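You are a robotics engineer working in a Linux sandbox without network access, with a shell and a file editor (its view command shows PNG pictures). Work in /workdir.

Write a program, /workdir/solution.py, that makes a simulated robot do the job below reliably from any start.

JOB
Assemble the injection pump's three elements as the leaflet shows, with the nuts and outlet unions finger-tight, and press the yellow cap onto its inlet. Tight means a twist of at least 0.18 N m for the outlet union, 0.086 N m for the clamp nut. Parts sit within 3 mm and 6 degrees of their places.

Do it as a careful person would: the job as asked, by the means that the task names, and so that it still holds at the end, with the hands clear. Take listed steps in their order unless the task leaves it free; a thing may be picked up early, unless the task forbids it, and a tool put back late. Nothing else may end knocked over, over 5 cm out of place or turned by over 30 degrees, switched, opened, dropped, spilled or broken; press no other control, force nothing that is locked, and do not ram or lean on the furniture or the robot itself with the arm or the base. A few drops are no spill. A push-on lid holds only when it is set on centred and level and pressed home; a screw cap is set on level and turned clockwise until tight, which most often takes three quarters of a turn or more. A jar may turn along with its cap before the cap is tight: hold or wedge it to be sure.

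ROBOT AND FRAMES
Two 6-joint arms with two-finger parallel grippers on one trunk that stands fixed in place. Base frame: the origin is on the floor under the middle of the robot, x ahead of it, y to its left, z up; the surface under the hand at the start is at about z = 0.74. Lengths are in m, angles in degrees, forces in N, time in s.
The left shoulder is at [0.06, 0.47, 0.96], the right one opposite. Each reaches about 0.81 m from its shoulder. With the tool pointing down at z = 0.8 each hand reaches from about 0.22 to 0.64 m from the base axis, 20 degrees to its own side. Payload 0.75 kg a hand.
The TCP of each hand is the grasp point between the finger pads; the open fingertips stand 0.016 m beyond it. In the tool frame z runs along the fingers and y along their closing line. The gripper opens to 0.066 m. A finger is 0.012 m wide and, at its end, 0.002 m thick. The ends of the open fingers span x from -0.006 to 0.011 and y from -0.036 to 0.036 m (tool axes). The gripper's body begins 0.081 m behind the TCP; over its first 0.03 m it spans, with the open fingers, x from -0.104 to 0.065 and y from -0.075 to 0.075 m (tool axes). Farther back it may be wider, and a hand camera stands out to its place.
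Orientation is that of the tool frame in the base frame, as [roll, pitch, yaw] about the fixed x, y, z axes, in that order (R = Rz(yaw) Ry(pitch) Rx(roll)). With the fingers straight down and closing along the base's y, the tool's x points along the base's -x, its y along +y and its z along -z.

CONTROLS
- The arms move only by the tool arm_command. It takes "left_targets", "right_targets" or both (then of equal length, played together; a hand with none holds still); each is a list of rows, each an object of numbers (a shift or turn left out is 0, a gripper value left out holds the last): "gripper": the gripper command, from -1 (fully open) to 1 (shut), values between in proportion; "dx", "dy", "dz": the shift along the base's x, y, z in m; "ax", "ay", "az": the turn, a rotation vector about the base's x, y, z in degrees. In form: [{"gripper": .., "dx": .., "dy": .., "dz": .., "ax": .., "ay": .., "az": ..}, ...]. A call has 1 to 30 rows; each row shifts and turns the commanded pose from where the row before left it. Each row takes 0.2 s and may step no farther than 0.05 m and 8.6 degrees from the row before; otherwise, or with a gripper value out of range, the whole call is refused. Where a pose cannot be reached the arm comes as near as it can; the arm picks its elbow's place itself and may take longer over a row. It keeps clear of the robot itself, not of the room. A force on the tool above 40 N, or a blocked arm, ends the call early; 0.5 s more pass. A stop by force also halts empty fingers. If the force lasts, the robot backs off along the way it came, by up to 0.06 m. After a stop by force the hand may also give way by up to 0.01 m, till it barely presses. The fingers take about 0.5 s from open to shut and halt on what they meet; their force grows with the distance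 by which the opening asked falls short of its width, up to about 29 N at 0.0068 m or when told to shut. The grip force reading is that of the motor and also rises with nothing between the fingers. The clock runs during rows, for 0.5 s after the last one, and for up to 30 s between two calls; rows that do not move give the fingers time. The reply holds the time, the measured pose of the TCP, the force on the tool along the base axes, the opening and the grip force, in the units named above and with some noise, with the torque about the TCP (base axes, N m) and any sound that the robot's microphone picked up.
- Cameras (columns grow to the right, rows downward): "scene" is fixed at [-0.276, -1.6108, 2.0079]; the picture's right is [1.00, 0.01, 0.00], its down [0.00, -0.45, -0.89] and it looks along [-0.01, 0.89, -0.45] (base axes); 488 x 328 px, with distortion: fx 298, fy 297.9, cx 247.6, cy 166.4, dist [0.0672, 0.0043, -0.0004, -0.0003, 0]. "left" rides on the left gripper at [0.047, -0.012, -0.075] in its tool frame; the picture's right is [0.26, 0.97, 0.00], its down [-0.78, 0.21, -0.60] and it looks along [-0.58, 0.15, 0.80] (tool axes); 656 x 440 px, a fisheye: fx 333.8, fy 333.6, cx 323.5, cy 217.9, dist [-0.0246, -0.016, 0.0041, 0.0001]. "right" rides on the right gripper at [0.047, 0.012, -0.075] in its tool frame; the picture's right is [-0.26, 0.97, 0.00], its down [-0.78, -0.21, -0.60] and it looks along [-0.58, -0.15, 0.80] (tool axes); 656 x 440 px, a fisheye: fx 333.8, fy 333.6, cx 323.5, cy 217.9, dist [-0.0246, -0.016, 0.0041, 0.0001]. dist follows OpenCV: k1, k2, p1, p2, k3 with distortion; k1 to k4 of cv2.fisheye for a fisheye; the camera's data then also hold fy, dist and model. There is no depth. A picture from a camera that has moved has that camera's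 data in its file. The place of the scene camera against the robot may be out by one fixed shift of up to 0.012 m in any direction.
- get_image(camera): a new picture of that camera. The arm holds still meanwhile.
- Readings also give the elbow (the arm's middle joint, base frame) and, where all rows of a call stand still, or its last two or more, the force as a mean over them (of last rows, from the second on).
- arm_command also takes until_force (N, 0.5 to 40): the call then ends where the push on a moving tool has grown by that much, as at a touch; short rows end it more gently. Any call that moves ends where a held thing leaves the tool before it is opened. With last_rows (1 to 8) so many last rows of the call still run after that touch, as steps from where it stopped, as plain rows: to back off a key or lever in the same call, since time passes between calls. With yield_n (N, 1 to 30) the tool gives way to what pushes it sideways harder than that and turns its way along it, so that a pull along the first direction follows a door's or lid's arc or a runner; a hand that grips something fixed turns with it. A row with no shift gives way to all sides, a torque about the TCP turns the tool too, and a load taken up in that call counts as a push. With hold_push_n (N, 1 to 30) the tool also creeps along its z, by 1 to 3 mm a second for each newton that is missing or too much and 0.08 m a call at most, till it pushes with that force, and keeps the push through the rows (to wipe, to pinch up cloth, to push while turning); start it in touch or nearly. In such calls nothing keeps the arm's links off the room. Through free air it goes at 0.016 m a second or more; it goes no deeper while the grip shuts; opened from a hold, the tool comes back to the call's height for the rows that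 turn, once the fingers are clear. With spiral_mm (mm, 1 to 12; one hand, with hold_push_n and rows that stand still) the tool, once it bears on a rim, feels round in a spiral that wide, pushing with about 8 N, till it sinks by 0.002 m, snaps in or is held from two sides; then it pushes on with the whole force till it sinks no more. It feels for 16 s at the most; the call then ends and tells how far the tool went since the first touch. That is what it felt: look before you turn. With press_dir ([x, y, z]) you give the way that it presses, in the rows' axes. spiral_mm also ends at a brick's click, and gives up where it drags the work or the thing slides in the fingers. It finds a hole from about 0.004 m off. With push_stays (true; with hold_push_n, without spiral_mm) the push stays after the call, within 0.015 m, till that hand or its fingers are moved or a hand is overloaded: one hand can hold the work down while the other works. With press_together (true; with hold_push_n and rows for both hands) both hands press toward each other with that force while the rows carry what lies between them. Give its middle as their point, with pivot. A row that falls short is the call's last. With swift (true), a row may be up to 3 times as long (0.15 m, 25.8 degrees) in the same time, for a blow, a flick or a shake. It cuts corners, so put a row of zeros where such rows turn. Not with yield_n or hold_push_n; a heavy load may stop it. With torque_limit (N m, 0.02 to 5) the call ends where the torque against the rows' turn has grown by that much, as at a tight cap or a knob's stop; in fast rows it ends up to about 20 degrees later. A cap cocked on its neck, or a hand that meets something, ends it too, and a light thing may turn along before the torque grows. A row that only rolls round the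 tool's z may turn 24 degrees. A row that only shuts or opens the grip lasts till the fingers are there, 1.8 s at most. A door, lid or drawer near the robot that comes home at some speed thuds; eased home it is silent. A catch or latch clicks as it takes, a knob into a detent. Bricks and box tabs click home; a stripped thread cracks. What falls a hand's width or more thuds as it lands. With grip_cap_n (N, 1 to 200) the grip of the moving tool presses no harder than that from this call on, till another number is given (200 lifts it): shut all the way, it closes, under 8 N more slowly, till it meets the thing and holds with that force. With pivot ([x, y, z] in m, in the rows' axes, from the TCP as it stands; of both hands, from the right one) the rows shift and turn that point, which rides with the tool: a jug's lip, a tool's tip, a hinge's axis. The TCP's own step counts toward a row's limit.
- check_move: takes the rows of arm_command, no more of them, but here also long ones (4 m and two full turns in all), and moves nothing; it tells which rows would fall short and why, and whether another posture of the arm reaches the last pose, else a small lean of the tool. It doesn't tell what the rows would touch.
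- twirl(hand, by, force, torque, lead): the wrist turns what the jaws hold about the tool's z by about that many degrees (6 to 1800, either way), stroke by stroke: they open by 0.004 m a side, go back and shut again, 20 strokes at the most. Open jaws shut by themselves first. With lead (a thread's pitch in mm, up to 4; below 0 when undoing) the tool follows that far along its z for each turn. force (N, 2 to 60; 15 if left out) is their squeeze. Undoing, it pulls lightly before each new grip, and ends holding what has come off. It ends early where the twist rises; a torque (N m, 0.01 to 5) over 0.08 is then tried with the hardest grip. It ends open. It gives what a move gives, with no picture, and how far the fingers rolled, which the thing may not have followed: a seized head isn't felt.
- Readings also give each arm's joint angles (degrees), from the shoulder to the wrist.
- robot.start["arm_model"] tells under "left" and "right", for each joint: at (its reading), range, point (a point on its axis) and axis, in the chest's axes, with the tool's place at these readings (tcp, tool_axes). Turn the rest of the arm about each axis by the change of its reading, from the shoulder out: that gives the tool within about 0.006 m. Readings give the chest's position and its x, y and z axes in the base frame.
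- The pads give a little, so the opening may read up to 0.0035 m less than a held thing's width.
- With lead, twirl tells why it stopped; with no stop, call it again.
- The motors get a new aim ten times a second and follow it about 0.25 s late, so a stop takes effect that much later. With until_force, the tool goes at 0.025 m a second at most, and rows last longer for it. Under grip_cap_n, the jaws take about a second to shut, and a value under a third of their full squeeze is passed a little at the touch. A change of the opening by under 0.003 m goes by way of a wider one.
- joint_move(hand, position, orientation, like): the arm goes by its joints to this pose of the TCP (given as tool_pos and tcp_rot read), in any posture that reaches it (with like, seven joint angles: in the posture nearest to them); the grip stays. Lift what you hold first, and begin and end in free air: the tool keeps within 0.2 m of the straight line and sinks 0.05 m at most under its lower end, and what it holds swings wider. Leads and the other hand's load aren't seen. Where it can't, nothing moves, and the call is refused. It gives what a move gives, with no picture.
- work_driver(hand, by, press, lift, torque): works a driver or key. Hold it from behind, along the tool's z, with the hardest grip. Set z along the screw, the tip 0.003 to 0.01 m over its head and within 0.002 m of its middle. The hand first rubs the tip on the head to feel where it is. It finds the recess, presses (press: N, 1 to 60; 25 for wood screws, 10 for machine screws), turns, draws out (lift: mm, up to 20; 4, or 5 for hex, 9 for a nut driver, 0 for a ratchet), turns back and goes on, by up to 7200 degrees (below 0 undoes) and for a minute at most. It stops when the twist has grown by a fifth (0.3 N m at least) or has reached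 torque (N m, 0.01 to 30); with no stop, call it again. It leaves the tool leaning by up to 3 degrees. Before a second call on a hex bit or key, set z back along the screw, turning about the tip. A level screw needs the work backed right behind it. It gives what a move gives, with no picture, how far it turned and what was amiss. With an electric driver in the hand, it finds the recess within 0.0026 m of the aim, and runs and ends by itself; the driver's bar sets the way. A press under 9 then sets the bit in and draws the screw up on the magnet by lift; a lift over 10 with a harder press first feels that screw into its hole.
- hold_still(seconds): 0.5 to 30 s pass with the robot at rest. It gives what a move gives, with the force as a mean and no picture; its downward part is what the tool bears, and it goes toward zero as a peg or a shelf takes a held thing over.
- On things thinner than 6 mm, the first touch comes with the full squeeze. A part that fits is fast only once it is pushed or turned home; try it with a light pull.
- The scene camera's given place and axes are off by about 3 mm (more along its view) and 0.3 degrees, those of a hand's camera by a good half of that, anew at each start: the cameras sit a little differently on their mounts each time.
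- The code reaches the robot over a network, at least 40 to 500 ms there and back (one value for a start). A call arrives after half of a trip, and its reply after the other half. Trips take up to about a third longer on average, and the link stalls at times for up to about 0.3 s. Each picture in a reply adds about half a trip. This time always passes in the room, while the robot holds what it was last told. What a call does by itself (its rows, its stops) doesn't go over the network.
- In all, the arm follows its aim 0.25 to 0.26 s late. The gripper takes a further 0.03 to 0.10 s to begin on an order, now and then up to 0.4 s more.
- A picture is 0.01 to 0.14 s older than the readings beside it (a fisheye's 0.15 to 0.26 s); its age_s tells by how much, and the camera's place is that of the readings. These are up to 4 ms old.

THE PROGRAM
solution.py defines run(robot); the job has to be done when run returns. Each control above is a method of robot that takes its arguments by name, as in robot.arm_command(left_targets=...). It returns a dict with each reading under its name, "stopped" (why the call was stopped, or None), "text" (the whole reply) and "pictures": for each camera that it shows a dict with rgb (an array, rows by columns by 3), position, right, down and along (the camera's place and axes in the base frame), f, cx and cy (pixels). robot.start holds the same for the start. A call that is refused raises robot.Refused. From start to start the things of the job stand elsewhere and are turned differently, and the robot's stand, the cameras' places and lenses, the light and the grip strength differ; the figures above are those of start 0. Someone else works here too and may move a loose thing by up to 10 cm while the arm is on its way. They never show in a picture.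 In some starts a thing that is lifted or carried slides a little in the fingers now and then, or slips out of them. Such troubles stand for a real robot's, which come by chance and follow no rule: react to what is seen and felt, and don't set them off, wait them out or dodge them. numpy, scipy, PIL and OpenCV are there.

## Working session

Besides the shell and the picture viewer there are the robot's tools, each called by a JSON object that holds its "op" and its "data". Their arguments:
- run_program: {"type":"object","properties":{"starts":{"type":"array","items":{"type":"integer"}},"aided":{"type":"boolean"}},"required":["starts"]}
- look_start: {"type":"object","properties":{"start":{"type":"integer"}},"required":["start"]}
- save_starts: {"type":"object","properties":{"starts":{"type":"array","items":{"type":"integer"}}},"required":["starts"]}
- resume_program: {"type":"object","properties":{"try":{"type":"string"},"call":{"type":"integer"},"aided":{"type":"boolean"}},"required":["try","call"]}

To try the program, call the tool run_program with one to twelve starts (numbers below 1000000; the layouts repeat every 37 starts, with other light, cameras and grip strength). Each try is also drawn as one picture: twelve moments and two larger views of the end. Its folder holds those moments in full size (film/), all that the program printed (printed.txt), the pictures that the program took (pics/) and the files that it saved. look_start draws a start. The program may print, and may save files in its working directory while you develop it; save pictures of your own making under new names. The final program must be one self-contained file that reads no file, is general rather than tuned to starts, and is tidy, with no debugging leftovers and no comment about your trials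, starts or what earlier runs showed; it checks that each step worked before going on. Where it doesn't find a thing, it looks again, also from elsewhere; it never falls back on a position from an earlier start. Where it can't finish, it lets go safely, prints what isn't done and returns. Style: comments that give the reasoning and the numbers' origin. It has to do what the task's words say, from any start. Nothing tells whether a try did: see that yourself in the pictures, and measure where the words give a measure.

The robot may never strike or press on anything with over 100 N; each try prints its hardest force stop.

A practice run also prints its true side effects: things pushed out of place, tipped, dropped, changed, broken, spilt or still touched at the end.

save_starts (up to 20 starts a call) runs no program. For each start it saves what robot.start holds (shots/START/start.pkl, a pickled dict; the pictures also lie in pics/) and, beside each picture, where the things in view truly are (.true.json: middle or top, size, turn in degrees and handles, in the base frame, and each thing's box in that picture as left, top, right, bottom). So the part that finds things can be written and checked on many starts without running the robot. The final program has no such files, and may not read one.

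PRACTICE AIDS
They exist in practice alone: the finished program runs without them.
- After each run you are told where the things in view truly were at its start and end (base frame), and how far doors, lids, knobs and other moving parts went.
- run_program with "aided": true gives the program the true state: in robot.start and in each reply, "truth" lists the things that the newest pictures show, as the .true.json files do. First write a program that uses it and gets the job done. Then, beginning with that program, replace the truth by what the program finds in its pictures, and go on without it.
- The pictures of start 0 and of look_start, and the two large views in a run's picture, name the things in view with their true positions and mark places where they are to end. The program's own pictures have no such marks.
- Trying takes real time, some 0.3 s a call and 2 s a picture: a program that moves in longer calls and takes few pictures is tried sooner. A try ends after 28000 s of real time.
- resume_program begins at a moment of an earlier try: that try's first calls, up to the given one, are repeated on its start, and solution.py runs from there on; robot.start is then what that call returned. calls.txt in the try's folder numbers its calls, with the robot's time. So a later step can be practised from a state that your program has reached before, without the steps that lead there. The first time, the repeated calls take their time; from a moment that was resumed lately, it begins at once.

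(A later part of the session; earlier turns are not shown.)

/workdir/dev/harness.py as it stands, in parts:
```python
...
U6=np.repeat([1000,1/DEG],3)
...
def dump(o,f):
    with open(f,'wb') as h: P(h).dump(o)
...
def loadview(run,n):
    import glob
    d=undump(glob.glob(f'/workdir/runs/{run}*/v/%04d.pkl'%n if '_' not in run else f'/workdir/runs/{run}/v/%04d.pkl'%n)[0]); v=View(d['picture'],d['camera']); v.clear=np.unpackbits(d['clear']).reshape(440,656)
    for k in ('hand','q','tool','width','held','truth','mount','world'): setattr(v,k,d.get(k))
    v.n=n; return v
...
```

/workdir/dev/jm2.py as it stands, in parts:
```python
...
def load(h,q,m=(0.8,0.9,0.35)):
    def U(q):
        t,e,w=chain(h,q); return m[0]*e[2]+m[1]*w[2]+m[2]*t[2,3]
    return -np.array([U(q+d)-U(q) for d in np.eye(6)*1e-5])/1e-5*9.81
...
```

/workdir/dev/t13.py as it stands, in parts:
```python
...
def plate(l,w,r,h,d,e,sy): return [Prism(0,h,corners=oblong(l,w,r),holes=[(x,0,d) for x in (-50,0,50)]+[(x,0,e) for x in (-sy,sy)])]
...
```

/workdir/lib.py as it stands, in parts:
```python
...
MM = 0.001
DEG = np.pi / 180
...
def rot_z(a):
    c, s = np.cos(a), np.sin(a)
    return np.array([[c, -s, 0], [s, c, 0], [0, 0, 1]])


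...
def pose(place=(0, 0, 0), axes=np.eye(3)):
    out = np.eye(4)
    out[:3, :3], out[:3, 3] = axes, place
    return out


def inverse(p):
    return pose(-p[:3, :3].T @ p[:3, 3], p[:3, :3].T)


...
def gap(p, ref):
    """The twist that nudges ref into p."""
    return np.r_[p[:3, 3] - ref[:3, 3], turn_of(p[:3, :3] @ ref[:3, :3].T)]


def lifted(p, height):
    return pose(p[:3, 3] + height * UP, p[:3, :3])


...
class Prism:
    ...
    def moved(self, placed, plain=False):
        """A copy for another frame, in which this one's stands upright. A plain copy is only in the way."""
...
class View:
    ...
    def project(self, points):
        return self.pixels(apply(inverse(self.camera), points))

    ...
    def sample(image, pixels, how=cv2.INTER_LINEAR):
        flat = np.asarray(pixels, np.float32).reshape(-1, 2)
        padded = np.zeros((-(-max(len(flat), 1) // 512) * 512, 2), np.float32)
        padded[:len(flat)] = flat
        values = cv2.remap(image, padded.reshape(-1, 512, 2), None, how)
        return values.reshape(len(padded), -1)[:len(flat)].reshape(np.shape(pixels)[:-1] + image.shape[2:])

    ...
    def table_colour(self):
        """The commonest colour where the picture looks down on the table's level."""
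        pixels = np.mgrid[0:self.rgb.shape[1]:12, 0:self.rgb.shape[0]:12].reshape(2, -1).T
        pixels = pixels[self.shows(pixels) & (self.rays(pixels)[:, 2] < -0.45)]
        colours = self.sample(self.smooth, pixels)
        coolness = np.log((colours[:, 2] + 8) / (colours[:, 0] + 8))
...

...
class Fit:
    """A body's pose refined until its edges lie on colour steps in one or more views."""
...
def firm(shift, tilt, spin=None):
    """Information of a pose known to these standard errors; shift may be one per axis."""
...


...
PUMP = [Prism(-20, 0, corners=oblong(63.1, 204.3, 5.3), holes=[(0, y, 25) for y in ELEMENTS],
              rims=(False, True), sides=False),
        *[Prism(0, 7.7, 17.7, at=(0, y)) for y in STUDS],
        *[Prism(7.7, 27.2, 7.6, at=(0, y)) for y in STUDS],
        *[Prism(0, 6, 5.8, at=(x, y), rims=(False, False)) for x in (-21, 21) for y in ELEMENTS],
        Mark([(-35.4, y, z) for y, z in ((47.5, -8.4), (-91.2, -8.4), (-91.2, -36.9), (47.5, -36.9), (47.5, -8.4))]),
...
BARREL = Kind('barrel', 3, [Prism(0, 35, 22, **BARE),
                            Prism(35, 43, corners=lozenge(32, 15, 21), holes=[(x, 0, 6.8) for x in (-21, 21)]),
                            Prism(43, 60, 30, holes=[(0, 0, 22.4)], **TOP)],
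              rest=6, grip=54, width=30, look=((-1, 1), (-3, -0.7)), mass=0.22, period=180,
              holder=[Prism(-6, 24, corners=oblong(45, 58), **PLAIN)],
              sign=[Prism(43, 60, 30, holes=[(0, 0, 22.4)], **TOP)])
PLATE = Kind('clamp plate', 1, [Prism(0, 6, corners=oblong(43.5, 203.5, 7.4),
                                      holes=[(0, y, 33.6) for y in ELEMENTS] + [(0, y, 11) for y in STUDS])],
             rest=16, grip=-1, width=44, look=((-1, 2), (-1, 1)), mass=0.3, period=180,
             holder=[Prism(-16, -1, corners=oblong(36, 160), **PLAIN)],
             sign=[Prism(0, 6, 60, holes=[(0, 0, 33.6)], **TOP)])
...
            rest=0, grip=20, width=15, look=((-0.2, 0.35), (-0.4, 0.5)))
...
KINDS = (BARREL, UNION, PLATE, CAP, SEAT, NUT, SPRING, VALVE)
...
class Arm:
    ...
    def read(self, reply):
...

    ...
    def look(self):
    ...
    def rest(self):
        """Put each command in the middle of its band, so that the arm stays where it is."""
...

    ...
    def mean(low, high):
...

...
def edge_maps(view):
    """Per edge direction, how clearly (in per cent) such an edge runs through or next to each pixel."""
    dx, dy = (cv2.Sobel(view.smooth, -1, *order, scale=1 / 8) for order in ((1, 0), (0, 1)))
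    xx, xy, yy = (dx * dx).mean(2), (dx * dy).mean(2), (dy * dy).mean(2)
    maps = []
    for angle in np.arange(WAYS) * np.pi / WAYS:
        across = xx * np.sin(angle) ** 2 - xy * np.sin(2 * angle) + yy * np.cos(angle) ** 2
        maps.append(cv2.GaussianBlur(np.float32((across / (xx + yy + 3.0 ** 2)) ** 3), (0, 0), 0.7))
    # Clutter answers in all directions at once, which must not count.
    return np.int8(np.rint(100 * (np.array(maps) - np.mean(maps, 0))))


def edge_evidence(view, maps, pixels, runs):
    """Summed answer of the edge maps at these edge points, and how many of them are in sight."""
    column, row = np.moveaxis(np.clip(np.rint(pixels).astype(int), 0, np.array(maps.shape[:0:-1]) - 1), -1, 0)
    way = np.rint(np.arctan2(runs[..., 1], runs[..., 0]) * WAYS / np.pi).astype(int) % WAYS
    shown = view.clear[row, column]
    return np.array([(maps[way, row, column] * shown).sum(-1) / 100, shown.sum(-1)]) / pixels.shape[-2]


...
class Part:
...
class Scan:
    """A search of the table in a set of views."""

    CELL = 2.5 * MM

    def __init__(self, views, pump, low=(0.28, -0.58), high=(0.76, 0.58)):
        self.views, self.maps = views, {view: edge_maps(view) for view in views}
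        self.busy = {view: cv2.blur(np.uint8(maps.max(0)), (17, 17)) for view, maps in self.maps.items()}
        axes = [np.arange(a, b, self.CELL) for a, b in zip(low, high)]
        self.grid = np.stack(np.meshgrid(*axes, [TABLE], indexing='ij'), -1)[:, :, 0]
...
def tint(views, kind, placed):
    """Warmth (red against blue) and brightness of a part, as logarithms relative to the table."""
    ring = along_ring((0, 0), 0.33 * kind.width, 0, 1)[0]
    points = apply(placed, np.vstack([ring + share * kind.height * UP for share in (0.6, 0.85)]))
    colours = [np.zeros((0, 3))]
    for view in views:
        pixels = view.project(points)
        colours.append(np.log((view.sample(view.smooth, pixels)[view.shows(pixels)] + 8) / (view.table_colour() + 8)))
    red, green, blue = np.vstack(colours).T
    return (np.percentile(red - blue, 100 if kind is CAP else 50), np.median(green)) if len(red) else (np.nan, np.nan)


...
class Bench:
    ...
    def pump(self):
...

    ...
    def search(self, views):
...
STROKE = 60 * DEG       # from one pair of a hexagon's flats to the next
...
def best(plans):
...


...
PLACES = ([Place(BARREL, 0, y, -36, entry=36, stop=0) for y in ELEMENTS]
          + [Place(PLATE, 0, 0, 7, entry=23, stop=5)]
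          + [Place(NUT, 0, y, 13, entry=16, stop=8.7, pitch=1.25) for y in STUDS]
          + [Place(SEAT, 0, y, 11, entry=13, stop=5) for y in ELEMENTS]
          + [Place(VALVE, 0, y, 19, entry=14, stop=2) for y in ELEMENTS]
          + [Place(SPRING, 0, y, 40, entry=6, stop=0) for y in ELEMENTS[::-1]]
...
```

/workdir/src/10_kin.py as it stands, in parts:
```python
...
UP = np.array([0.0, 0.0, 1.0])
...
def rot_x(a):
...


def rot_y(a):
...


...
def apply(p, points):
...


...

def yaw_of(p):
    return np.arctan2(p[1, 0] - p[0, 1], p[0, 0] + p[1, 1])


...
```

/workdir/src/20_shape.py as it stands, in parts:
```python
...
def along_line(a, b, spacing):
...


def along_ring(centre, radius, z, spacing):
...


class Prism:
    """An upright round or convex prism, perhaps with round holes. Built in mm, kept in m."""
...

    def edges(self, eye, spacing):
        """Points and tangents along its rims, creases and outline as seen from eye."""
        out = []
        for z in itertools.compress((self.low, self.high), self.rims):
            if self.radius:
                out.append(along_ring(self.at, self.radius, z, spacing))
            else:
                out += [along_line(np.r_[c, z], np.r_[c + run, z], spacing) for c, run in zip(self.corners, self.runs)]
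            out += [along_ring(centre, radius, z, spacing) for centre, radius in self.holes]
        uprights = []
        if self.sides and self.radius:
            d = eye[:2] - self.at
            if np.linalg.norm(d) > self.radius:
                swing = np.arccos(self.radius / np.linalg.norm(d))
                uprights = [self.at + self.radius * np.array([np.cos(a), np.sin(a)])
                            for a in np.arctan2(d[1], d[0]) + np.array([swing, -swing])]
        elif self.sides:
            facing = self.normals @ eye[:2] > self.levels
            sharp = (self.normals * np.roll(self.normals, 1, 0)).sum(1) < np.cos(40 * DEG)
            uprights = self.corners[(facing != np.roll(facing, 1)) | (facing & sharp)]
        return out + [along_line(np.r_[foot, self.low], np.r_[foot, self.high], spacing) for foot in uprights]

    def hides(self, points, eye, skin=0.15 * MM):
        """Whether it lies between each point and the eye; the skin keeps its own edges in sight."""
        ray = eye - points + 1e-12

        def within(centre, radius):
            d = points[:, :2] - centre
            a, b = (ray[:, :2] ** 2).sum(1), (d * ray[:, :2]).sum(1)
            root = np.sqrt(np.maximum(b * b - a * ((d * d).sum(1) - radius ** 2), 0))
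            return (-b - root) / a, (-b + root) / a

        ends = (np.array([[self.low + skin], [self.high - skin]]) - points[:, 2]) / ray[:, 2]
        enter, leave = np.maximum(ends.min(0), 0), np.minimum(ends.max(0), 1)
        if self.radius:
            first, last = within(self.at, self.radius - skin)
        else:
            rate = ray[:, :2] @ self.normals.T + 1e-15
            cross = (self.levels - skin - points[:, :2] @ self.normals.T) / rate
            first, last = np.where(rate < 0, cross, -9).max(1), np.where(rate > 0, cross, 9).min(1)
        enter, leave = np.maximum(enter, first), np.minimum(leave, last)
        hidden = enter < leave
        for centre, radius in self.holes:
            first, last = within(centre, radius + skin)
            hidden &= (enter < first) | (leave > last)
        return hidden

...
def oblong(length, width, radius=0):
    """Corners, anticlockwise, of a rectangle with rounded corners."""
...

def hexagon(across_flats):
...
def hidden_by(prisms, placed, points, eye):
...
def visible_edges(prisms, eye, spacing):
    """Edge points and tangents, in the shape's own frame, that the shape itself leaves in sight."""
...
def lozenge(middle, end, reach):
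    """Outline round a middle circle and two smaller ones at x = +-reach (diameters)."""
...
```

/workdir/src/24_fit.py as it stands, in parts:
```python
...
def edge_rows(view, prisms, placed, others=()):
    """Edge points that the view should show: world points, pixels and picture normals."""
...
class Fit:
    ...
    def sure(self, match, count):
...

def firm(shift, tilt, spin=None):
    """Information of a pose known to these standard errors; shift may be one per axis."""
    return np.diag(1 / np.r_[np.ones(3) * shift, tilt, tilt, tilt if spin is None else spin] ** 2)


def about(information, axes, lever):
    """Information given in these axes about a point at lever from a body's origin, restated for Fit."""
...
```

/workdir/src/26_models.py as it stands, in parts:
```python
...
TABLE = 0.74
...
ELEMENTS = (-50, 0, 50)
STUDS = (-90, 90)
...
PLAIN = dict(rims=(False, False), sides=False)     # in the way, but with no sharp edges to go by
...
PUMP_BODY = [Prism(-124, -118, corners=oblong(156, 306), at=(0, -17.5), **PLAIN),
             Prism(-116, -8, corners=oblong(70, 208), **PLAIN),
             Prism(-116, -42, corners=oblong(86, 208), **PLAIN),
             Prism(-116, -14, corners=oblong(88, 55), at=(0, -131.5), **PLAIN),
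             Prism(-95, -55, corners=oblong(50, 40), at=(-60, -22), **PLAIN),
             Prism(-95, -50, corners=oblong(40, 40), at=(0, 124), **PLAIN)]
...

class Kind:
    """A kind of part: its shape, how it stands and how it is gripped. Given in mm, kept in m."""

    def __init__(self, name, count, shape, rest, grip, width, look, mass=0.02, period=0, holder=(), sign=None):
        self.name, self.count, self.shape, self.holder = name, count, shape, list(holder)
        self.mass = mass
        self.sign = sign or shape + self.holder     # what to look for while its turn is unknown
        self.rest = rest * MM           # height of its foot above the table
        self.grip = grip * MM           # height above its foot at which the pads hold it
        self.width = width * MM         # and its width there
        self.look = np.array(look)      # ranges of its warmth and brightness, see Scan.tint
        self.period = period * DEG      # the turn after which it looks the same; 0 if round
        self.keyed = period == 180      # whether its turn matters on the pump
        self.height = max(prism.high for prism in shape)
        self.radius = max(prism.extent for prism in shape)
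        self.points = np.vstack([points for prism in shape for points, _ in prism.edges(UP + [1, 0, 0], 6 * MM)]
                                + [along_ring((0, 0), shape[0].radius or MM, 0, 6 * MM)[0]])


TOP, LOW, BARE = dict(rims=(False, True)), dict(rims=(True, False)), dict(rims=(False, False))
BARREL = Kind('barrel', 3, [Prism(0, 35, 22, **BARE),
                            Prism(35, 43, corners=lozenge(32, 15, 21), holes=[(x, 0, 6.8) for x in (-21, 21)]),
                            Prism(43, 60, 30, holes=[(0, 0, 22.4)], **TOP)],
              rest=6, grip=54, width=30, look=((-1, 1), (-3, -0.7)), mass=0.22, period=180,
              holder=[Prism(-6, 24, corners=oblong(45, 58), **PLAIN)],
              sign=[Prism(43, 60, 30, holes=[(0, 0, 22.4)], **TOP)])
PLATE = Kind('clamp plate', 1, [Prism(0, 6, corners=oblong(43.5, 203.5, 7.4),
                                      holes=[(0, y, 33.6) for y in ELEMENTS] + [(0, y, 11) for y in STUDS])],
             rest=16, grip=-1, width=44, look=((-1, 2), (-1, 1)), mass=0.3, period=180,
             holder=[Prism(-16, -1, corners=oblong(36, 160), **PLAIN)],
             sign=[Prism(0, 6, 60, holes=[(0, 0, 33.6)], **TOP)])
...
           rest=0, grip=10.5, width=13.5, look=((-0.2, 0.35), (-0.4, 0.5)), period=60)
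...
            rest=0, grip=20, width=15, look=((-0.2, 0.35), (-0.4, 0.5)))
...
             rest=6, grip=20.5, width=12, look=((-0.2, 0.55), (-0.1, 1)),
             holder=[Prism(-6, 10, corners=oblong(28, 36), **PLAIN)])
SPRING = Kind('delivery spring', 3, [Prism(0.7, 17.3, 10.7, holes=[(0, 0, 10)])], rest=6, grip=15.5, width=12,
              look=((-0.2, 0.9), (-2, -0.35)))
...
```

View /workdir/pics/m1.png

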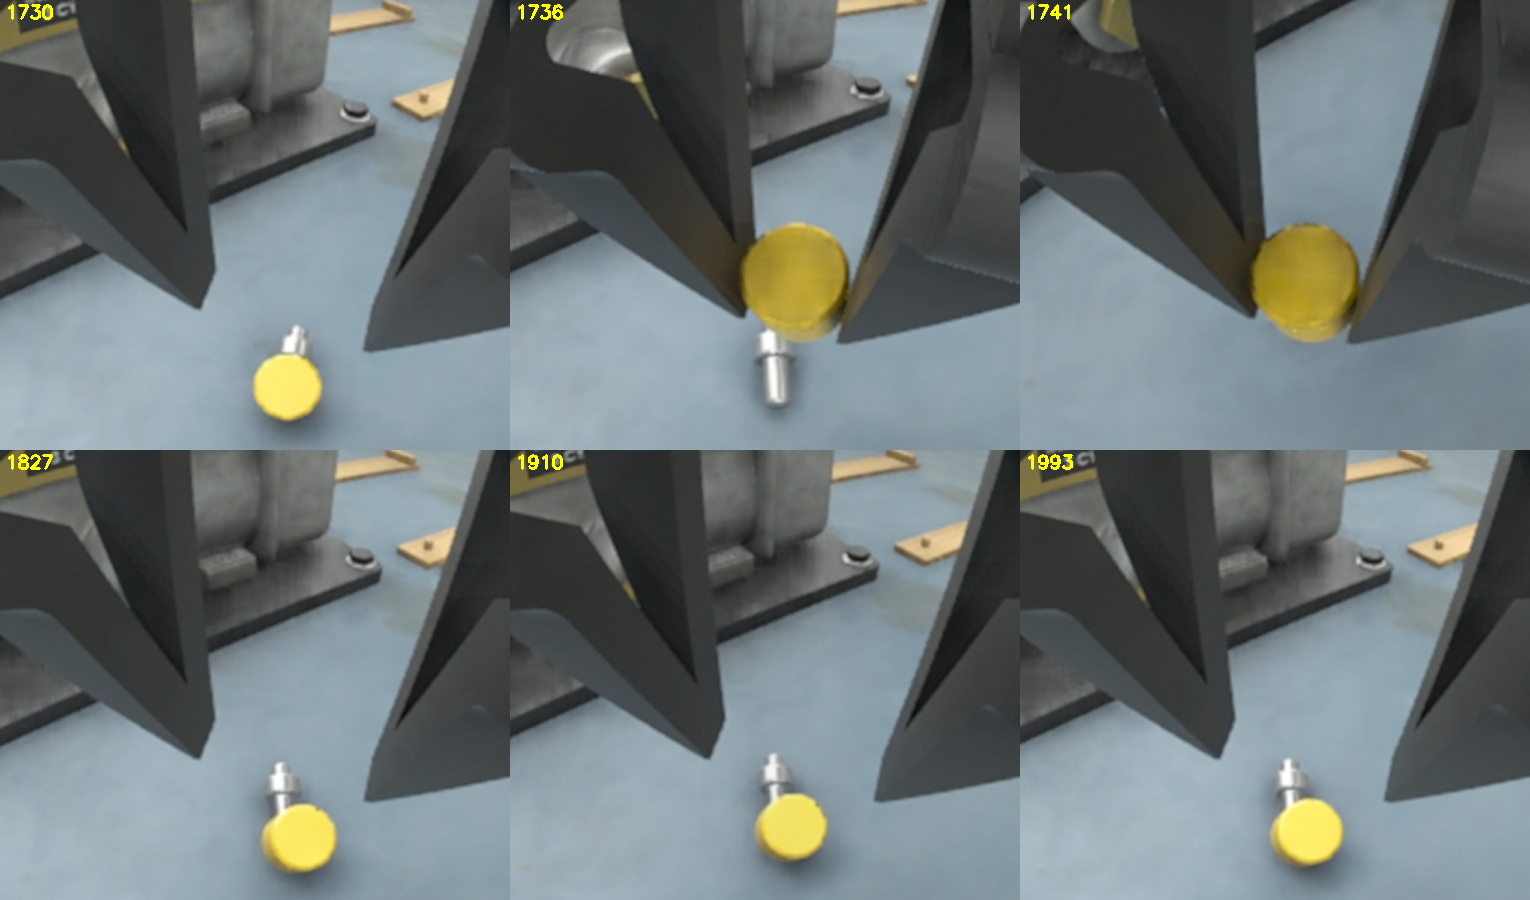

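```bash
cd /workdir/dev; cat > t51.py <<'EOF'
# locate: present against absent
from t47 import *
import re
def idx(b): return min((i for i,p in enumerate(PLACES) if p.kind is b.kind),key=lambda i:np.linalg.norm(PLACES[i].pose[:3,3]-b.pose[:3,3]))
def assembly(built): return PUMP+[p.moved(b.pose,plain=b.kind not in (BARREL,SEAT)) for b in built for p in b.kind.shape]
def loc(v,A,pump,place):
    kind=place.kind; others,prior=[(A,pump)],firm([1*MM,1*MM,2*MM],3*DEG,8*DEG)
    turns=np.arange(4)*STROKE/4 if kind.period==STROKE else [0]
    fits=[Fit([v],kind.shape,pump@lifted(place.pose,h)@pose(axes=rot_z(y)),prior,others,reaches=(6,4,3,2)) for h in np.arange(0,place.entry+2*MM,3*MM) for y in turns]
    f=max(fits,key=lambda f:f.match*(f.count>=15)); return f,gap(inverse(pump)@f.pose,place.pose)*U6
out=[]
for s in map(int,sys.argv[1:]):
    L=open(f'/workdir/runs/038_start{s}/notes.txt').read().split('\n'); cur=None
    for i,l in enumerate(L):
        if '-----' in l: cur=[k for k,p in enumerate(PLACES) if l.endswith('----- '+p.name)][0]
        if ' locate ' in l and 'ck p' in L[i+1]:
            n=int(l.split()[0]); v=loadview(f'038_start{s}',n); pump,loose,built,racks=v.world; built=[Part(b.kind,b.pose) for b in built]
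            P=PLACES[cur]; A=assembly(built); pump=Fit([v],A,pump,firm(1.5*MM,0.15*DEG),[(P.kind.shape,pump@P.pose)],reaches=(6,4,3,2)).pose
            f,g=loc(v,A,pump,P); out.append((s,n,cur,1,f.match,f.count,g))
            # the next part at the same spot, and the same kind at a spot still empty
            built2=built+[Part(P.kind,P.pose)]; A2=assembly(built2)
            nxt=[k for k in range(cur+1,19) if np.allclose(PLACES[k].pose[:2,3],P.pose[:2,3]) and PLACES[k].kind is not PLATE][:1]*(P.kind is not PLATE)+[k for k in range(cur+1,19) if PLACES[k].kind is P.kind][:1]
            if P.kind is PLATE: nxt=[4,5]
            if cur==2: nxt+=[3,18]
            for k in nxt: f,g=loc(v,A2,pump,PLACES[k]); out.append((s,n,k,0,f.match,f.count,g))
pickle.dump(out,open('/tmp/loc%s.pkl'%sys.argv[1],'wb'))
EOF
(python3 t51.py 1 2 3 4 5 6 & python3 t51.py 7 8 9 10 11 12; wait); python3 - <<'EOF'
import sys; sys.path[:0]=['/workdir','/workdir/dev']
from harness import *
o=pickle.load(open('/tmp/loc1.pkl','rb'))+pickle.load(open('/tmp/loc7.pkl','rb'))
for K in KINDS:
    for pres in (1,0):
        r=sorted([x for x in o if PLACES[x[2]].kind is K and x[3]==pres],key=lambda x:x[4]*(1 if pres else -1))
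        if r: print(K.name,pres,len(r),'median %.2f'%np.median([x[4] for x in r]),' '.join('%.2f(s%d n%d %d r%.1f z%.1f t%.0f)'%(x[4],x[0],x[1],x[5],np.hypot(*x[6][:2]),x[6][2],np.hypot(*x[6][3:5])) for x in r[:5]))
        if r and pres: print('    offs r',np.percentile([np.hypot(*x[6][:2]) for x in r],[50,90,100]),'z',np.percentile([x[6][2] for x in r],[0,10,50,90,100]),'tilt',np.percentile([np.hypot(*x[6][3:5]) for x in r],[50,90,100]))
EOF
```

```text
barrel 1 35 median 0.63 0.51(s3 n163 181 r0.3 z-0.2 t0) 0.54(s6 n149 198 r0.6 z0.4 t2) 0.56(s3 n131 223 r0.8 z2.3 t1) 0.57(s3 n103 183 r0.2 z-0.4 t1) 0.59(s5 n147 182 r0.5 z0.4 t0)
    offs r [0.3  0.67 0.85] z [-0.91 -0.19  0.7   1.15  2.51] tilt [0.32 1.2  2.15]
barrel 0 24 median 0.23 0.32(s7 n104 273 r0.1 z29.0 t2) 0.27(s9 n101 271 r0.2 z35.6 t1) 0.27(s10 n186 290 r0.2 z33.6 t2) 0.26(s6 n99 271 r0.2 z27.6 t3) 0.26(s11 n127 278 r0.3 z24.6 t1)
outlet union 1 9 median 0.62 0.47(s8 n2418 214 r1.1 z0.8 t1) 0.57(s10 n1805 230 r0.3 z0.9 t1) 0.58(s8 n2318 247 r1.1 z-1.1 t1) 0.59(s2 n2119 234 r1.3 z0.1 t1) 0.62(s1 n1470 253 r1.0 z-0.5 t0)
    offs r [0.96 1.17 1.26] z [-1.09 -0.58  0.    0.81  0.88] tilt [0.58 0.87 0.99]
outlet union 0 32 median 0.28 0.51(s1 n1470 78 r1.1 z36.7 t1) 0.40(s12 n1491 287 r1.9 z36.7 t3) 0.39(s12 n1467 284 r0.8 z18.3 t0) 0.39(s4 n1951 252 r0.8 z5.6 t1) 0.38(s10 n1700 245 r0.4 z-0.9 t3)
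clamp plate 1 10 median 0.85 0.80(s4 n186 385 r0.5 z0.4 t0) 0.82(s8 n201 368 r0.8 z-0.1 t0) 0.84(s9 n183 375 r0.7 z-0.1 t0) 0.85(s6 n177 370 r0.9 z-0.3 t0) 0.85(s12 n179 388 r0.8 z0.5 t1)
    offs r [0.72 0.91 1.09] z [-0.27 -0.12  0.47  0.76  0.76] tilt [0.38 0.51 0.51]
clamp plate 0 11 median 0.34 0.38(s9 n155 374 r0.8 z-2.1 t1) 0.37(s11 n155 395 r0.9 z-2.5 t2) 0.37(s3 n163 353 r1.1 z-1.6 t2) 0.36(s6 n149 394 r0.9 z-2.0 t1) 0.35(s7 n160 405 r0.9 z-2.3 t2)
dust cap 1 5 median 0.81 0.80(s7 n1554 83 r0.4 z-0.6 t1) 0.80(s10 n1956 81 r0.1 z-0.8 t4) 0.81(s8 n2444 82 r0.2 z-0.5 t0) 0.83(s9 n1965 80 r0.1 z-0.4 t0) 0.84(s2 n2147 82 r0.1 z-0.5 t1)
    offs r [0.14 0.33 0.43] z [-0.82 -0.73 -0.46 -0.41 -0.39] tilt [0.58 2.46 3.57]
dust cap 0 11 median 0.00 0.00(s1 n158 0 r0.0 z-0.0 t0) 0.00(s2 n159 0 r0.0 z0.0 t0) 0.00(s3 n163 0 r0.0 z-0.0 t0) 0.00(s4 n157 0 r0.0 z-0.0 t0) 0.00(s5 n173 0 r0.0 z-0.0 t0)
valve seat 1 35 median 0.82 0.70(s10 n1583 81 r0.1 z0.5 t1) 0.72(s6 n1318 74 r0.2 z0.5 t1) 0.76(s4 n1373 83 r0.4 z-0.1 t0) 0.76(s8 n1394 80 r0.1 z0.2 t0) 0.76(s6 n1339 80 r0.1 z-0.3 t0)
    offs r [0.19 0.49 0.93] z [-0.29 -0.12  0.22  0.72  1.17] tilt [0.37 0.65 1.1 ]
valve seat 0 59 median 0.29 0.42(s2 n105 134 r0.2 z8.6 t0) 0.41(s7 n455 148 r1.2 z8.8 t3) 0.40(s1 n107 139 r0.8 z9.3 t2) 0.39(s2 n504 143 r0.7 z8.0 t1) 0.39(s6 n123 132 r0.7 z9.3 t4)
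clamp nut 1 6 median 0.70 0.62(s7 n299 126 r0.7 z0.1 t0) 0.69(s9 n293 130 r0.3 z0.4 t1) 0.69(s2 n482 128 r1.1 z2.4 t1) 0.70(s2 n299 123 r0.6 z0.0 t1) 0.78(s9 n445 130 r0.5 z2.0 t2)
    offs r [0.64 1.11 1.17] z [0.05 0.07 1.22 2.36 2.42] tilt [0.85 1.35 1.55]
clamp nut 0 23 median 0.40 0.55(s9 n183 20 r0.2 z18.3 t0) 0.53(s6 n177 27 r0.6 z17.9 t0) 0.49(s12 n179 22 r0.4 z18.4 t0) 0.47(s4 n186 94 r2.2 z1.8 t2) 0.44(s2 n186 99 r2.4 z3.8 t2)
delivery spring 1 26 median 0.79 0.70(s1 n1348 90 r0.6 z-0.5 t1) 0.71(s11 n646 84 r0.6 z0.3 t2) 0.72(s3 n962 83 r0.4 z-0.0 t1) 0.73(s8 n1549 86 r0.6 z-0.5 t1) 0.73(s5 n1193 78 r1.2 z0.4 t1)
    offs r [0.39 0.67 1.2 ] z [-1.05 -0.76 -0.44 -0.01  0.44] tilt [1.31 2.4  2.96]
delivery spring 0 49 median 0.33 0.52(s4 n1951 89 r0.6 z-0.4 t4) 0.51(s8 n1573 88 r0.4 z-1.0 t2) 0.47(s1 n1372 90 r1.1 z-0.1 t1) 0.45(s9 n542 85 r0.6 z-0.1 t2) 0.42(s3 n633 88 r0.2 z6.6 t1)
delivery valve 1 31 median 0.72 0.57(s10 n1654 61 r0.5 z1.5 t2) 0.58(s10 n1633 64 r0.4 z2.5 t1) 0.62(s8 n1469 58 r0.3 z0.2 t1) 0.62(s6 n1406 60 r0.2 z0.0 t1) 0.63(s4 n1505 60 r0.3 z-0.3 t1)
    offs r [0.32 0.56 0.75] z [-0.3  -0.14  0.41  1.54  2.53] tilt [1.42 2.25 2.41]
delivery valve 0 58 median 0.30 0.45(s9 n471 68 r0.4 z2.7 t2) 0.45(s6 n1339 82 r0.8 z11.0 t1) 0.43(s3 n459 63 r0.4 z0.3 t0) 0.43(s1 n1131 66 r0.7 z0.5 t0) 0.42(s2 n504 62 r0.1 z0.4 t1)
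```

```bash
cd /workdir; python3 - <<'EOF'
def sub(p,a,b,n=1):
    s=open(p).read(); assert s.count(a)>=1,(p,a); open(p,'w').write(s.replace(a,b))
sub('src/10_kin.py','''def yaw_of(p):''','''def spun(angle):
    """A turn about a body's own z."""
    return pose(axes=rot_z(angle))


def tilt_of(p):
    return np.arccos(np.clip(p[2, 2], -1, 1))


def yaw_of(p):''')
sub('src/24_fit.py','''def firm(shift''','''def best_fit(views, prisms, starts, prior, others=(), fit=None):
    """The best of the fits from several starts, given with the likeliest first.

    A fit only finds edges within about 1.5 mm of its start. Right ones match by 0.5 to 0.9, wrong ones
    by 0.2 to 0.5, so a later start has to do clearly better, and a match of 0.68 ends the search."""
    for start in starts:
        if fit and fit.sure(0.68, 40):
            break
        rival = Fit(views, prisms, start, prior, others, reaches=(6, 4, 3, 2, 2))
        if not fit or rival.sure(fit.match + 0.03, fit.count / 2) or rival.count > 2 * fit.count:
            fit = rival
    return fit


def around(placed, step, axes=(0, 1)):
    """A pose, and then its neighbours a step away along these base axes."""
    shifts = sorted(itertools.product((0, -step, step), repeat=len(axes)), key=np.count_nonzero)
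    return [pose(shift @ np.eye(3)[list(axes)]) @ placed for shift in shifts]


def firm(shift''')
s=open('src/26_models.py').read()
s=s[:s.index('class Kind:')]+'''
class Kind:
    """A kind of part: its shape, how it rests and where it is gripped. Given in mm and degrees.

    holds: heights above its foot at which the pads can hold it, each with its width there.
    look: ranges of its warmth and brightness, see tint.
    rest: the height of its foot above the table as it is laid out, upright and perhaps in a holder.
    falls: the tilts with which it can come to rest on the bare table, on its side first.
    period: the turn after which it looks the same; 0 if it is round.
    sign: what to look for while its turn is unknown."""

    def __init__(self, name, count, shape, holds, look, falls, rest=0, mass=0.02, period=0, holder=(), sign=None):
        self.name, self.count, self.shape, self.sign, self.holder = name, count, shape, sign or shape, list(holder)
        self.holds, self.look, self.mass, self.period = np.array(holds) * MM, np.array(look), mass, period * DEG
        self.grip, self.width = self.holds[0]       # the hold by which it is fitted
        self.keyed = period == 180                  # whether its turn matters on the pump
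        self.height = max(prism.high for prism in shape)
        self.radius = max(prism.extent for prism in shape)
        self.points = np.vstack([prism.corner_points() for prism in shape])
        self.stances = [pose(rest * MM * UP)] + [self.stance(tilt * DEG) for tilt in falls]

    def stance(self, tilt):
        """Its pose when it rests on level zero with this tilt."""
        tilted = pose(axes=rot_x(tilt))
        return lifted(tilted, -apply(tilted, self.points)[:, 2].min())


TOP, LOW, BARE = dict(rims=(False, True)), dict(rims=(True, False)), dict(rims=(False, False))
BARREL = Kind('barrel', 3, [Prism(0, 35, 22, **BARE),
                            Prism(35, 43, corners=lozenge(32, 15, 21), holes=[(x, 0, 6.8) for x in (-21, 21)]),
                            Prism(43, 60, 30, holes=[(0, 0, 22.4)], **TOP)],
              holds=[(54, 30), (8, 22)], look=((-1, 1), (-3, -0.7)), falls=(82, 0, 180), rest=6, mass=0.22, period=180,
              holder=[Prism(-6, 24, corners=oblong(45, 58), **PLAIN)],
              sign=[Prism(0, 35, 22, **LOW), Prism(35, 43, 32, **PLAIN), Prism(43, 60, 30, holes=[(0, 0, 22.4)], **TOP)])
PLATE = Kind('clamp plate', 1, [Prism(0, 6, corners=oblong(43.5, 203.5, 7.4),
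                                      holes=[(0, y, 33.6) for y in ELEMENTS] + [(0, y, 11) for y in STUDS])],
             holds=[(0, 44)], look=((-1, 2), (-1, 1)), falls=(0,), rest=16, mass=0.3, period=180,
             holder=[Prism(-16, -1, corners=oblong(36, 160), **PLAIN)],
             sign=[Prism(0, 6, 60, holes=[(0, 0, 33.6)], **TOP)])
NUT = Kind('clamp nut', 2, [Prism(0, 1.9, 18.3), Prism(1.9, 10.6, corners=hexagon(13.5), holes=[(0, 0, 8.8)])],
           holds=[(10.6, 13.5), (1, 18)], look=((-0.2, 0.35), (-0.4, 0.5)), falls=(104, 180), period=60)
SEAT = Kind('valve seat', 3, [Prism(0.3, 5.7, 21.7), Prism(5.7, 21.8, 14.7, holes=[(0, 0, 9.7)])],
            holds=[(20, 15), (2, 22)], look=((-0.2, 0.35), (-0.4, 0.5)), falls=(102, 180))
VALVE = Kind('delivery valve', 3, [Prism(1.2, 14.2, 6.9, **LOW), Prism(14.2, 21, 11.1), Prism(21, 26.3, 6.1, **TOP)],
             holds=[(20.5, 12)], look=((-0.2, 0.55), (-0.1, 1)), falls=(79, 0), rest=6,
             holder=[Prism(-6, 10, corners=oblong(28, 36), **PLAIN)])
SPRING = Kind('delivery spring', 3, [Prism(0.7, 17.3, 10.7, holes=[(0, 0, 10)])],
              holds=[(15.5, 12)], look=((-0.2, 0.9), (-2, -0.35)), falls=(90, 0), rest=6)
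UNION = Kind('outlet union', 3, [Prism(0.4, 8.3, 21.8, **LOW), Prism(8.3, 29.8, corners=hexagon(26)),
                                 Prism(29.8, 42.1, 21.8), Prism(42.1, 57, 13.4, **BARE),
                                 Prism(57, 58, 11.6, holes=[(0, 0, 2.5)], sides=False, **TOP)],
             holds=[(27.5, 26), (38.5, 22), (52, 14)], look=((0.45, 3), (-0.5, 1)), falls=(90,), mass=0.14, period=60)
CAP = Kind('dust cap', 1, [Prism(0.4, 15.6, 19.9)], holds=[(10, 20), (6, 20)], look=((0.45, 3), (0.05, 1)),
           falls=(90, 180))
# In the order of search: what is found easily is kept out of the search for the rest.
KINDS = (BARREL, UNION, PLATE, CAP, SEAT, NUT, SPRING, VALVE)
'''
open('src/26_models.py','w').write(s)
sub('src/20_shape.py','''    def hides(self, points, eye, skin''','''    def corner_points(self):
        """Points along both of its rims."""
        whole = Prism(self.low / MM, self.high / MM, self.radius and 2 * self.radius / MM,
                      None if self.radius else (self.corners - self.at) / MM, self.at / MM, sides=False)
        return np.vstack([points for points, _ in whole.edges(None, 5 * MM) + [(np.zeros((0, 3)), None)]])

    def hides(self, points, eye, skin''')
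sub('src/20_shape.py','''        whole = Prism(self.low / MM, self.high / MM, self.radius and 2 * self.radius / MM,
                      None if self.radius else (self.corners - self.at) / MM, self.at / MM, sides=False)
        return np.vstack([points for points, _ in whole.edges(None, 5 * MM) + [(np.zeros((0, 3)), None)]])
''','''        return np.vstack([points for z in (self.low, self.high) for points, _ in self.rim(z, 4 * MM)])
''')
sub('src/20_shape.py','''            if self.radius:
                out.append(along_ring(self.at, self.radius, z, spacing))
            else:
                out += [along_line(np.r_[c, z], np.r_[c + run, z], spacing) for c, run in zip(self.corners, self.runs)]
            out += [along_ring(centre, radius, z, spacing) for centre, radius in self.holes]''','''            out += self.rim(z, spacing) + [along_ring(centre, radius, z, spacing) for centre, radius in self.holes]''')
sub('src/20_shape.py','''    def edges(self, eye, spacing):
        """Points and tangents along its rims''','''    def rim(self, z, spacing):
        if self.radius:
            return [along_ring(self.at, self.radius, z, spacing)]
        return [along_line(np.r_[c, z], np.r_[c + run, z], spacing) for c, run in zip(self.corners, self.runs)]

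    def edges(self, eye, spacing):
        """Points and tangents along its rims''')
sub('src/20_shape.py','''    def corner_points(self):
        """Points along both of its rims."""
        return np.vstack([points for z in (self.low, self.high) for points, _ in self.rim(z, 4 * MM)])

''','')
sub('src/26_models.py','np.vstack([prism.corner_points() for prism in shape])','''np.vstack([points for prism in shape for z in (prism.low, prism.high)
                                 for points, _ in prism.rim(z, 4 * MM)])''')
EOF
cat > src/42_search.py <<'EOF'
# ---------------------------------------------------------------- finding the parts

WAYS = 8        # edge directions told apart


def edge_maps(view):
    """Per edge direction, how clearly (in per cent) such an edge runs through or next to each pixel."""
    dx, dy = (cv2.Sobel(view.smooth, -1, *order, scale=1 / 8) for order in ((1, 0), (0, 1)))
    xx, xy, yy = (dx * dx).mean(2), (dx * dy).mean(2), (dy * dy).mean(2)
    maps = []
    for angle in np.arange(WAYS) * np.pi / WAYS:
        across = xx * np.sin(angle) ** 2 - xy * np.sin(2 * angle) + yy * np.cos(angle) ** 2
        maps.append(cv2.GaussianBlur(np.float32((across / (xx + yy + 3.0 ** 2)) ** 3), (0, 0), 0.7))
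    # Clutter answers in all directions at once, which must not count.
    return np.int8(np.rint(100 * (np.array(maps) - np.mean(maps, 0))))


def edge_evidence(view, maps, pixels, runs):
    """Summed answer of the edge maps at these edge points, and how many of them are in sight."""
    column, row = np.moveaxis(np.clip(np.rint(pixels).astype(int), 0, np.array(maps.shape[:0:-1]) - 1), -1, 0)
    way = np.rint(np.arctan2(runs[..., 1], runs[..., 0]) * WAYS / np.pi).astype(int) % WAYS
    shown = view.clear[row, column]
    return np.array([(maps[way, row, column] * shown).sum(-1) / 100, shown.sum(-1)]) / pixels.shape[-2]


@functools.lru_cache(None)
def outline(kind, laid_out, slope):
    """Edges of a part taken as round, about its middle, seen from this slope to its end faces."""
    middle, way = kind.height / 2 * UP, rot_y(-slope)[:, 0]
    points, tangents = visible_edges(kind.sign + kind.holder * laid_out, middle + 0.25 * way, 3 * MM)
    return points - middle, tangents, (points - middle) @ way


def round_evidence(view, maps, kind, laid_out, middles, axis):
    """Evidence for a part with its middle at each of these points and its axis this way."""
    back = view.camera[:3, 3] - middles
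    distance, toward = np.linalg.norm(back, axis=1), back - np.outer(back @ axis, axis)
    toward /= np.linalg.norm(toward, axis=1)[:, None] + 1e-9
    anchors = view.project(middles)
    scale = np.stack([view.project(middles + MM * way) - anchors
                      for way in (toward, np.cross(axis, toward), axis)], 1) / MM
    slopes = np.rint(np.arcsin(back @ axis / distance) / (8 * DEG)) * 8 * DEG
    evidence = np.zeros((2, len(middles)))
    for slope in np.unique(slopes):
        chosen = slopes == slope
        points, tangents, nearer = outline(kind, laid_out, slope)
        offsets = points @ scale[chosen] / (1 - nearer / distance[chosen, None])[..., None]
        evidence[:, chosen] = edge_evidence(view, maps, anchors[chosen, None] + offsets, tangents @ scale[chosen])
    return evidence


class Part:
    def __init__(self, kind, placed):
        self.kind, self.pose = kind, placed

    @property
    def middle(self):
        return apply(self.pose, self.kind.height / 2 * UP)

    @property
    def stands(self):
        return tilt_of(self.pose) < 10 * DEG

    def prior(self):
        """What is known of its pose when it has just been spotted."""
        if self.stands:
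            return firm([3 * MM, 3 * MM, 1 * MM], 0.2 * DEG, 6 * DEG)
        return about(firm([3 * MM, 3 * MM, 1.5 * MM], 4 * DEG, 6 * DEG), np.eye(3), self.middle - self.pose[:3, 3])


class Scan:
    """A search of the table in a set of views."""

    CELL = 2.5 * MM

    def __init__(self, views, pump, low=(0.26, -0.58), high=(0.76, 0.58)):
        self.views, self.maps = views, {view: edge_maps(view) for view in views}
        self.busy = {view: cv2.blur(np.uint8(maps.max(0)), (17, 17)) for view, maps in self.maps.items()}
        axes = [np.arange(a, b, self.CELL) for a, b in zip(low, high)]
        self.grid = np.stack(np.meshgrid(*axes, [TABLE], indexing='ij'), -1)[:, :, 0]
        self.others = [(PUMP_BODY, pump)]
        # A part may also have fallen onto the pump's base plate.
        self.grid[self.under(PUMP_BODY[:1], pump, 0), 2] += PUMP_BODY[0].high - PUMP_BODY[0].low
        self.free = ~self.under(PUMP_BODY[1:], pump)

    def under(self, prisms, placed, margin=5 * MM):
        """The cells that a body stands on or over."""
        cells = np.zeros(self.grid.shape[:2], bool)
        for prism in prisms:
            level = apply(placed, [*prism.at, (prism.low + prism.high) / 2]) * UP
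            cells |= prism.distance(apply(inverse(placed), self.grid * (1 - UP) + level)) < margin
        return cells

    def sight(self, middles):
        """Per view, the weight of its say on each point, and whether it shows anything but table there."""
        weights, busy = np.zeros((2, len(self.views), len(middles)), np.float32)
        for k, view in enumerate(self.views):
            eye = view.camera[:3, 3]
            distance = np.linalg.norm(middles - eye, axis=1)
            near = np.flatnonzero(distance < 0.4)
            pixels = view.project(middles[near])
            weights[k, near] = view.shows(pixels) * (0.25 / distance[near]) ** 2
            busy[k, near] = view.sample(self.busy[view], pixels) > 6
            near = np.flatnonzero(busy[k] * weights[k])
            for prisms, placed in self.others:
                weights[k, near] *= ~hidden_by(prisms, placed, middles[near], eye)
        return weights, busy

    def guesses(self, kind, stance, count):
        """The poses in this stance that look most like the part, over all views, each with its score."""
        laid_out, part = stance is kind.stances[0], Part(kind, stance)
        middles = self.grid[self.free] + part.middle * UP
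        weights, busy = self.sight(middles)
        likely = np.flatnonzero((weights * busy).sum(0) > 0.5 * weights.sum(0))
        # On its side, turns that move its ends by a cell each.
        yaws = np.arange(0, 2 * np.pi, min(2 * self.CELL / kind.height, 15 * DEG)) if abs(stance[2, 2]) < 0.9 else [0]
        total = np.zeros((len(yaws), 2, len(likely)))
        for view, weight, shows in zip(self.views, weights[:, likely], busy[:, likely]):
            total[:, 1] += weight * (1 - shows)
            chosen = np.flatnonzero(weight * shows)
            for row, yaw in zip(total, yaws):
                row[:, chosen] += weight[chosen] * round_evidence(view, self.maps[view], kind, laid_out,
                                                                  middles[likely[chosen]], rot_z(yaw) @ stance[:3, 2])
        scores = total[:, 0] / (total[:, 1] + 0.5)
        score, cells = np.zeros(self.free.shape), tuple(np.argwhere(self.free)[likely].T)
        score[cells] = scores.max(0)
        peaks = np.flatnonzero(((score == cv2.dilate(score, np.ones((7, 7)))) & (score > 0.07))[cells])
        peaks = sorted(peaks, key=lambda peak: -scores[:, peak].max())[:count]
        return [(scores[:, peak].max(), pose(middles[likely[peak]], rot_z(yaws[scores[:, peak].argmax()]))
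                 @ pose(-part.middle) @ stance) for peak in peaks]

    def best_turn(self, views, kind, shape, placed):
        """The pose turned about the part's own axis so that it suits the edges in the views best."""
        def evidence(turned):
            total = np.zeros(2)
            for view in views:
                _, pixels, normals = edge_rows(view, shape, turned)
                if len(pixels):
                    total += edge_evidence(view, self.maps[view], pixels, normals[:, ::-1] * [1, -1]) * len(pixels)
            return total[0] / (total[1] + 20)

        turns = np.arange(0, max(kind.period, DEG), max(2.5 * MM / kind.radius, 2 * DEG))
        return max((placed @ spun(angle) for angle in turns), key=evidence)

    def candidates(self, kind, stances, count):
        """What may be parts of a kind in these stances, each with how convincing it is."""
        for stance in stances:
            shape = kind.shape + kind.holder * (stance is kind.stances[0])
            for score, placed in self.guesses(kind, stance, count + 5):
                part = Part(kind, placed)
                views = sorted((view for view in self.views if view.shows(view.project(part.middle[None]))[0]),
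                               key=lambda view: np.linalg.norm(view.camera[:3, 3] - part.middle))[:3]
                if views and colour_suits(views, part):
                    fit = Fit(views, shape, self.best_turn(views[:2], kind, shape, placed), part.prior(),
                              self.others, reaches=(4, 3, 2))
                    if fit.sure(0.42, 15):
                        yield fit.match + score, Part(kind, fit.pose), stance is kind.stances[0]


def tint(views, part):
    """Warmth (red against blue) and brightness of a part, as logarithms relative to the table."""
    kind = part.kind
    ring = along_ring((0, 0), 0.33 * kind.width, 0, 1)[0]
    points = apply(part.pose, np.vstack([ring + share * kind.height * UP for share in (0.6, 0.85)]))
    colours = [np.zeros((0, 3))]
    for view in views:
        pixels = view.project(points)
        colours.append(np.log((view.sample(view.smooth, pixels)[view.shows(pixels)] + 8) / (view.table_colour() + 8)))
    red, green, blue = np.vstack(colours).T
    return (np.percentile(red - blue, 100 if kind is CAP else 50), np.median(green)) if len(red) else (np.nan, np.nan)


def colour_suits(views, part):
    values = tint(views, part)
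    return bool(((part.kind.look[:, 0] < values) & (values < part.kind.look[:, 1])).all())


EOF
cat dev/sv.py
```

```text
from dbg import *
class Fake:
    def __init__(s,start): s.start=start
    def get_image(s,camera): return s.next
def load(n,run='009'):
    log=pickle.load(open(f'/workdir/runs/{run}_start{n}/log.pkl','rb')); R=Fake(log[0][2]); A={h:Arm(R,h) for h in HANDS}; V={h:[] for h in HANDS}; th={}
    for name,k,r in log[1:]:
        for t in r.get('truth') or []: th[t['name'],tuple(t['centre'])]=t
        if name=='get_image':
            h=k['camera']; A[h].note(k['state']); R.next=r; V[h].append(A[h].look())
    return A,V,list(th.values())
def loadv(n):
    L,P,th,E=pickle.load(open(f'/workdir/dev/sv{n}.pkl','rb')); V=[]
    for h,p,c,m in L:
        v=View(p,c); v.clear=m; v.hand=h; V.append(v)
    return V,P,th,E
```

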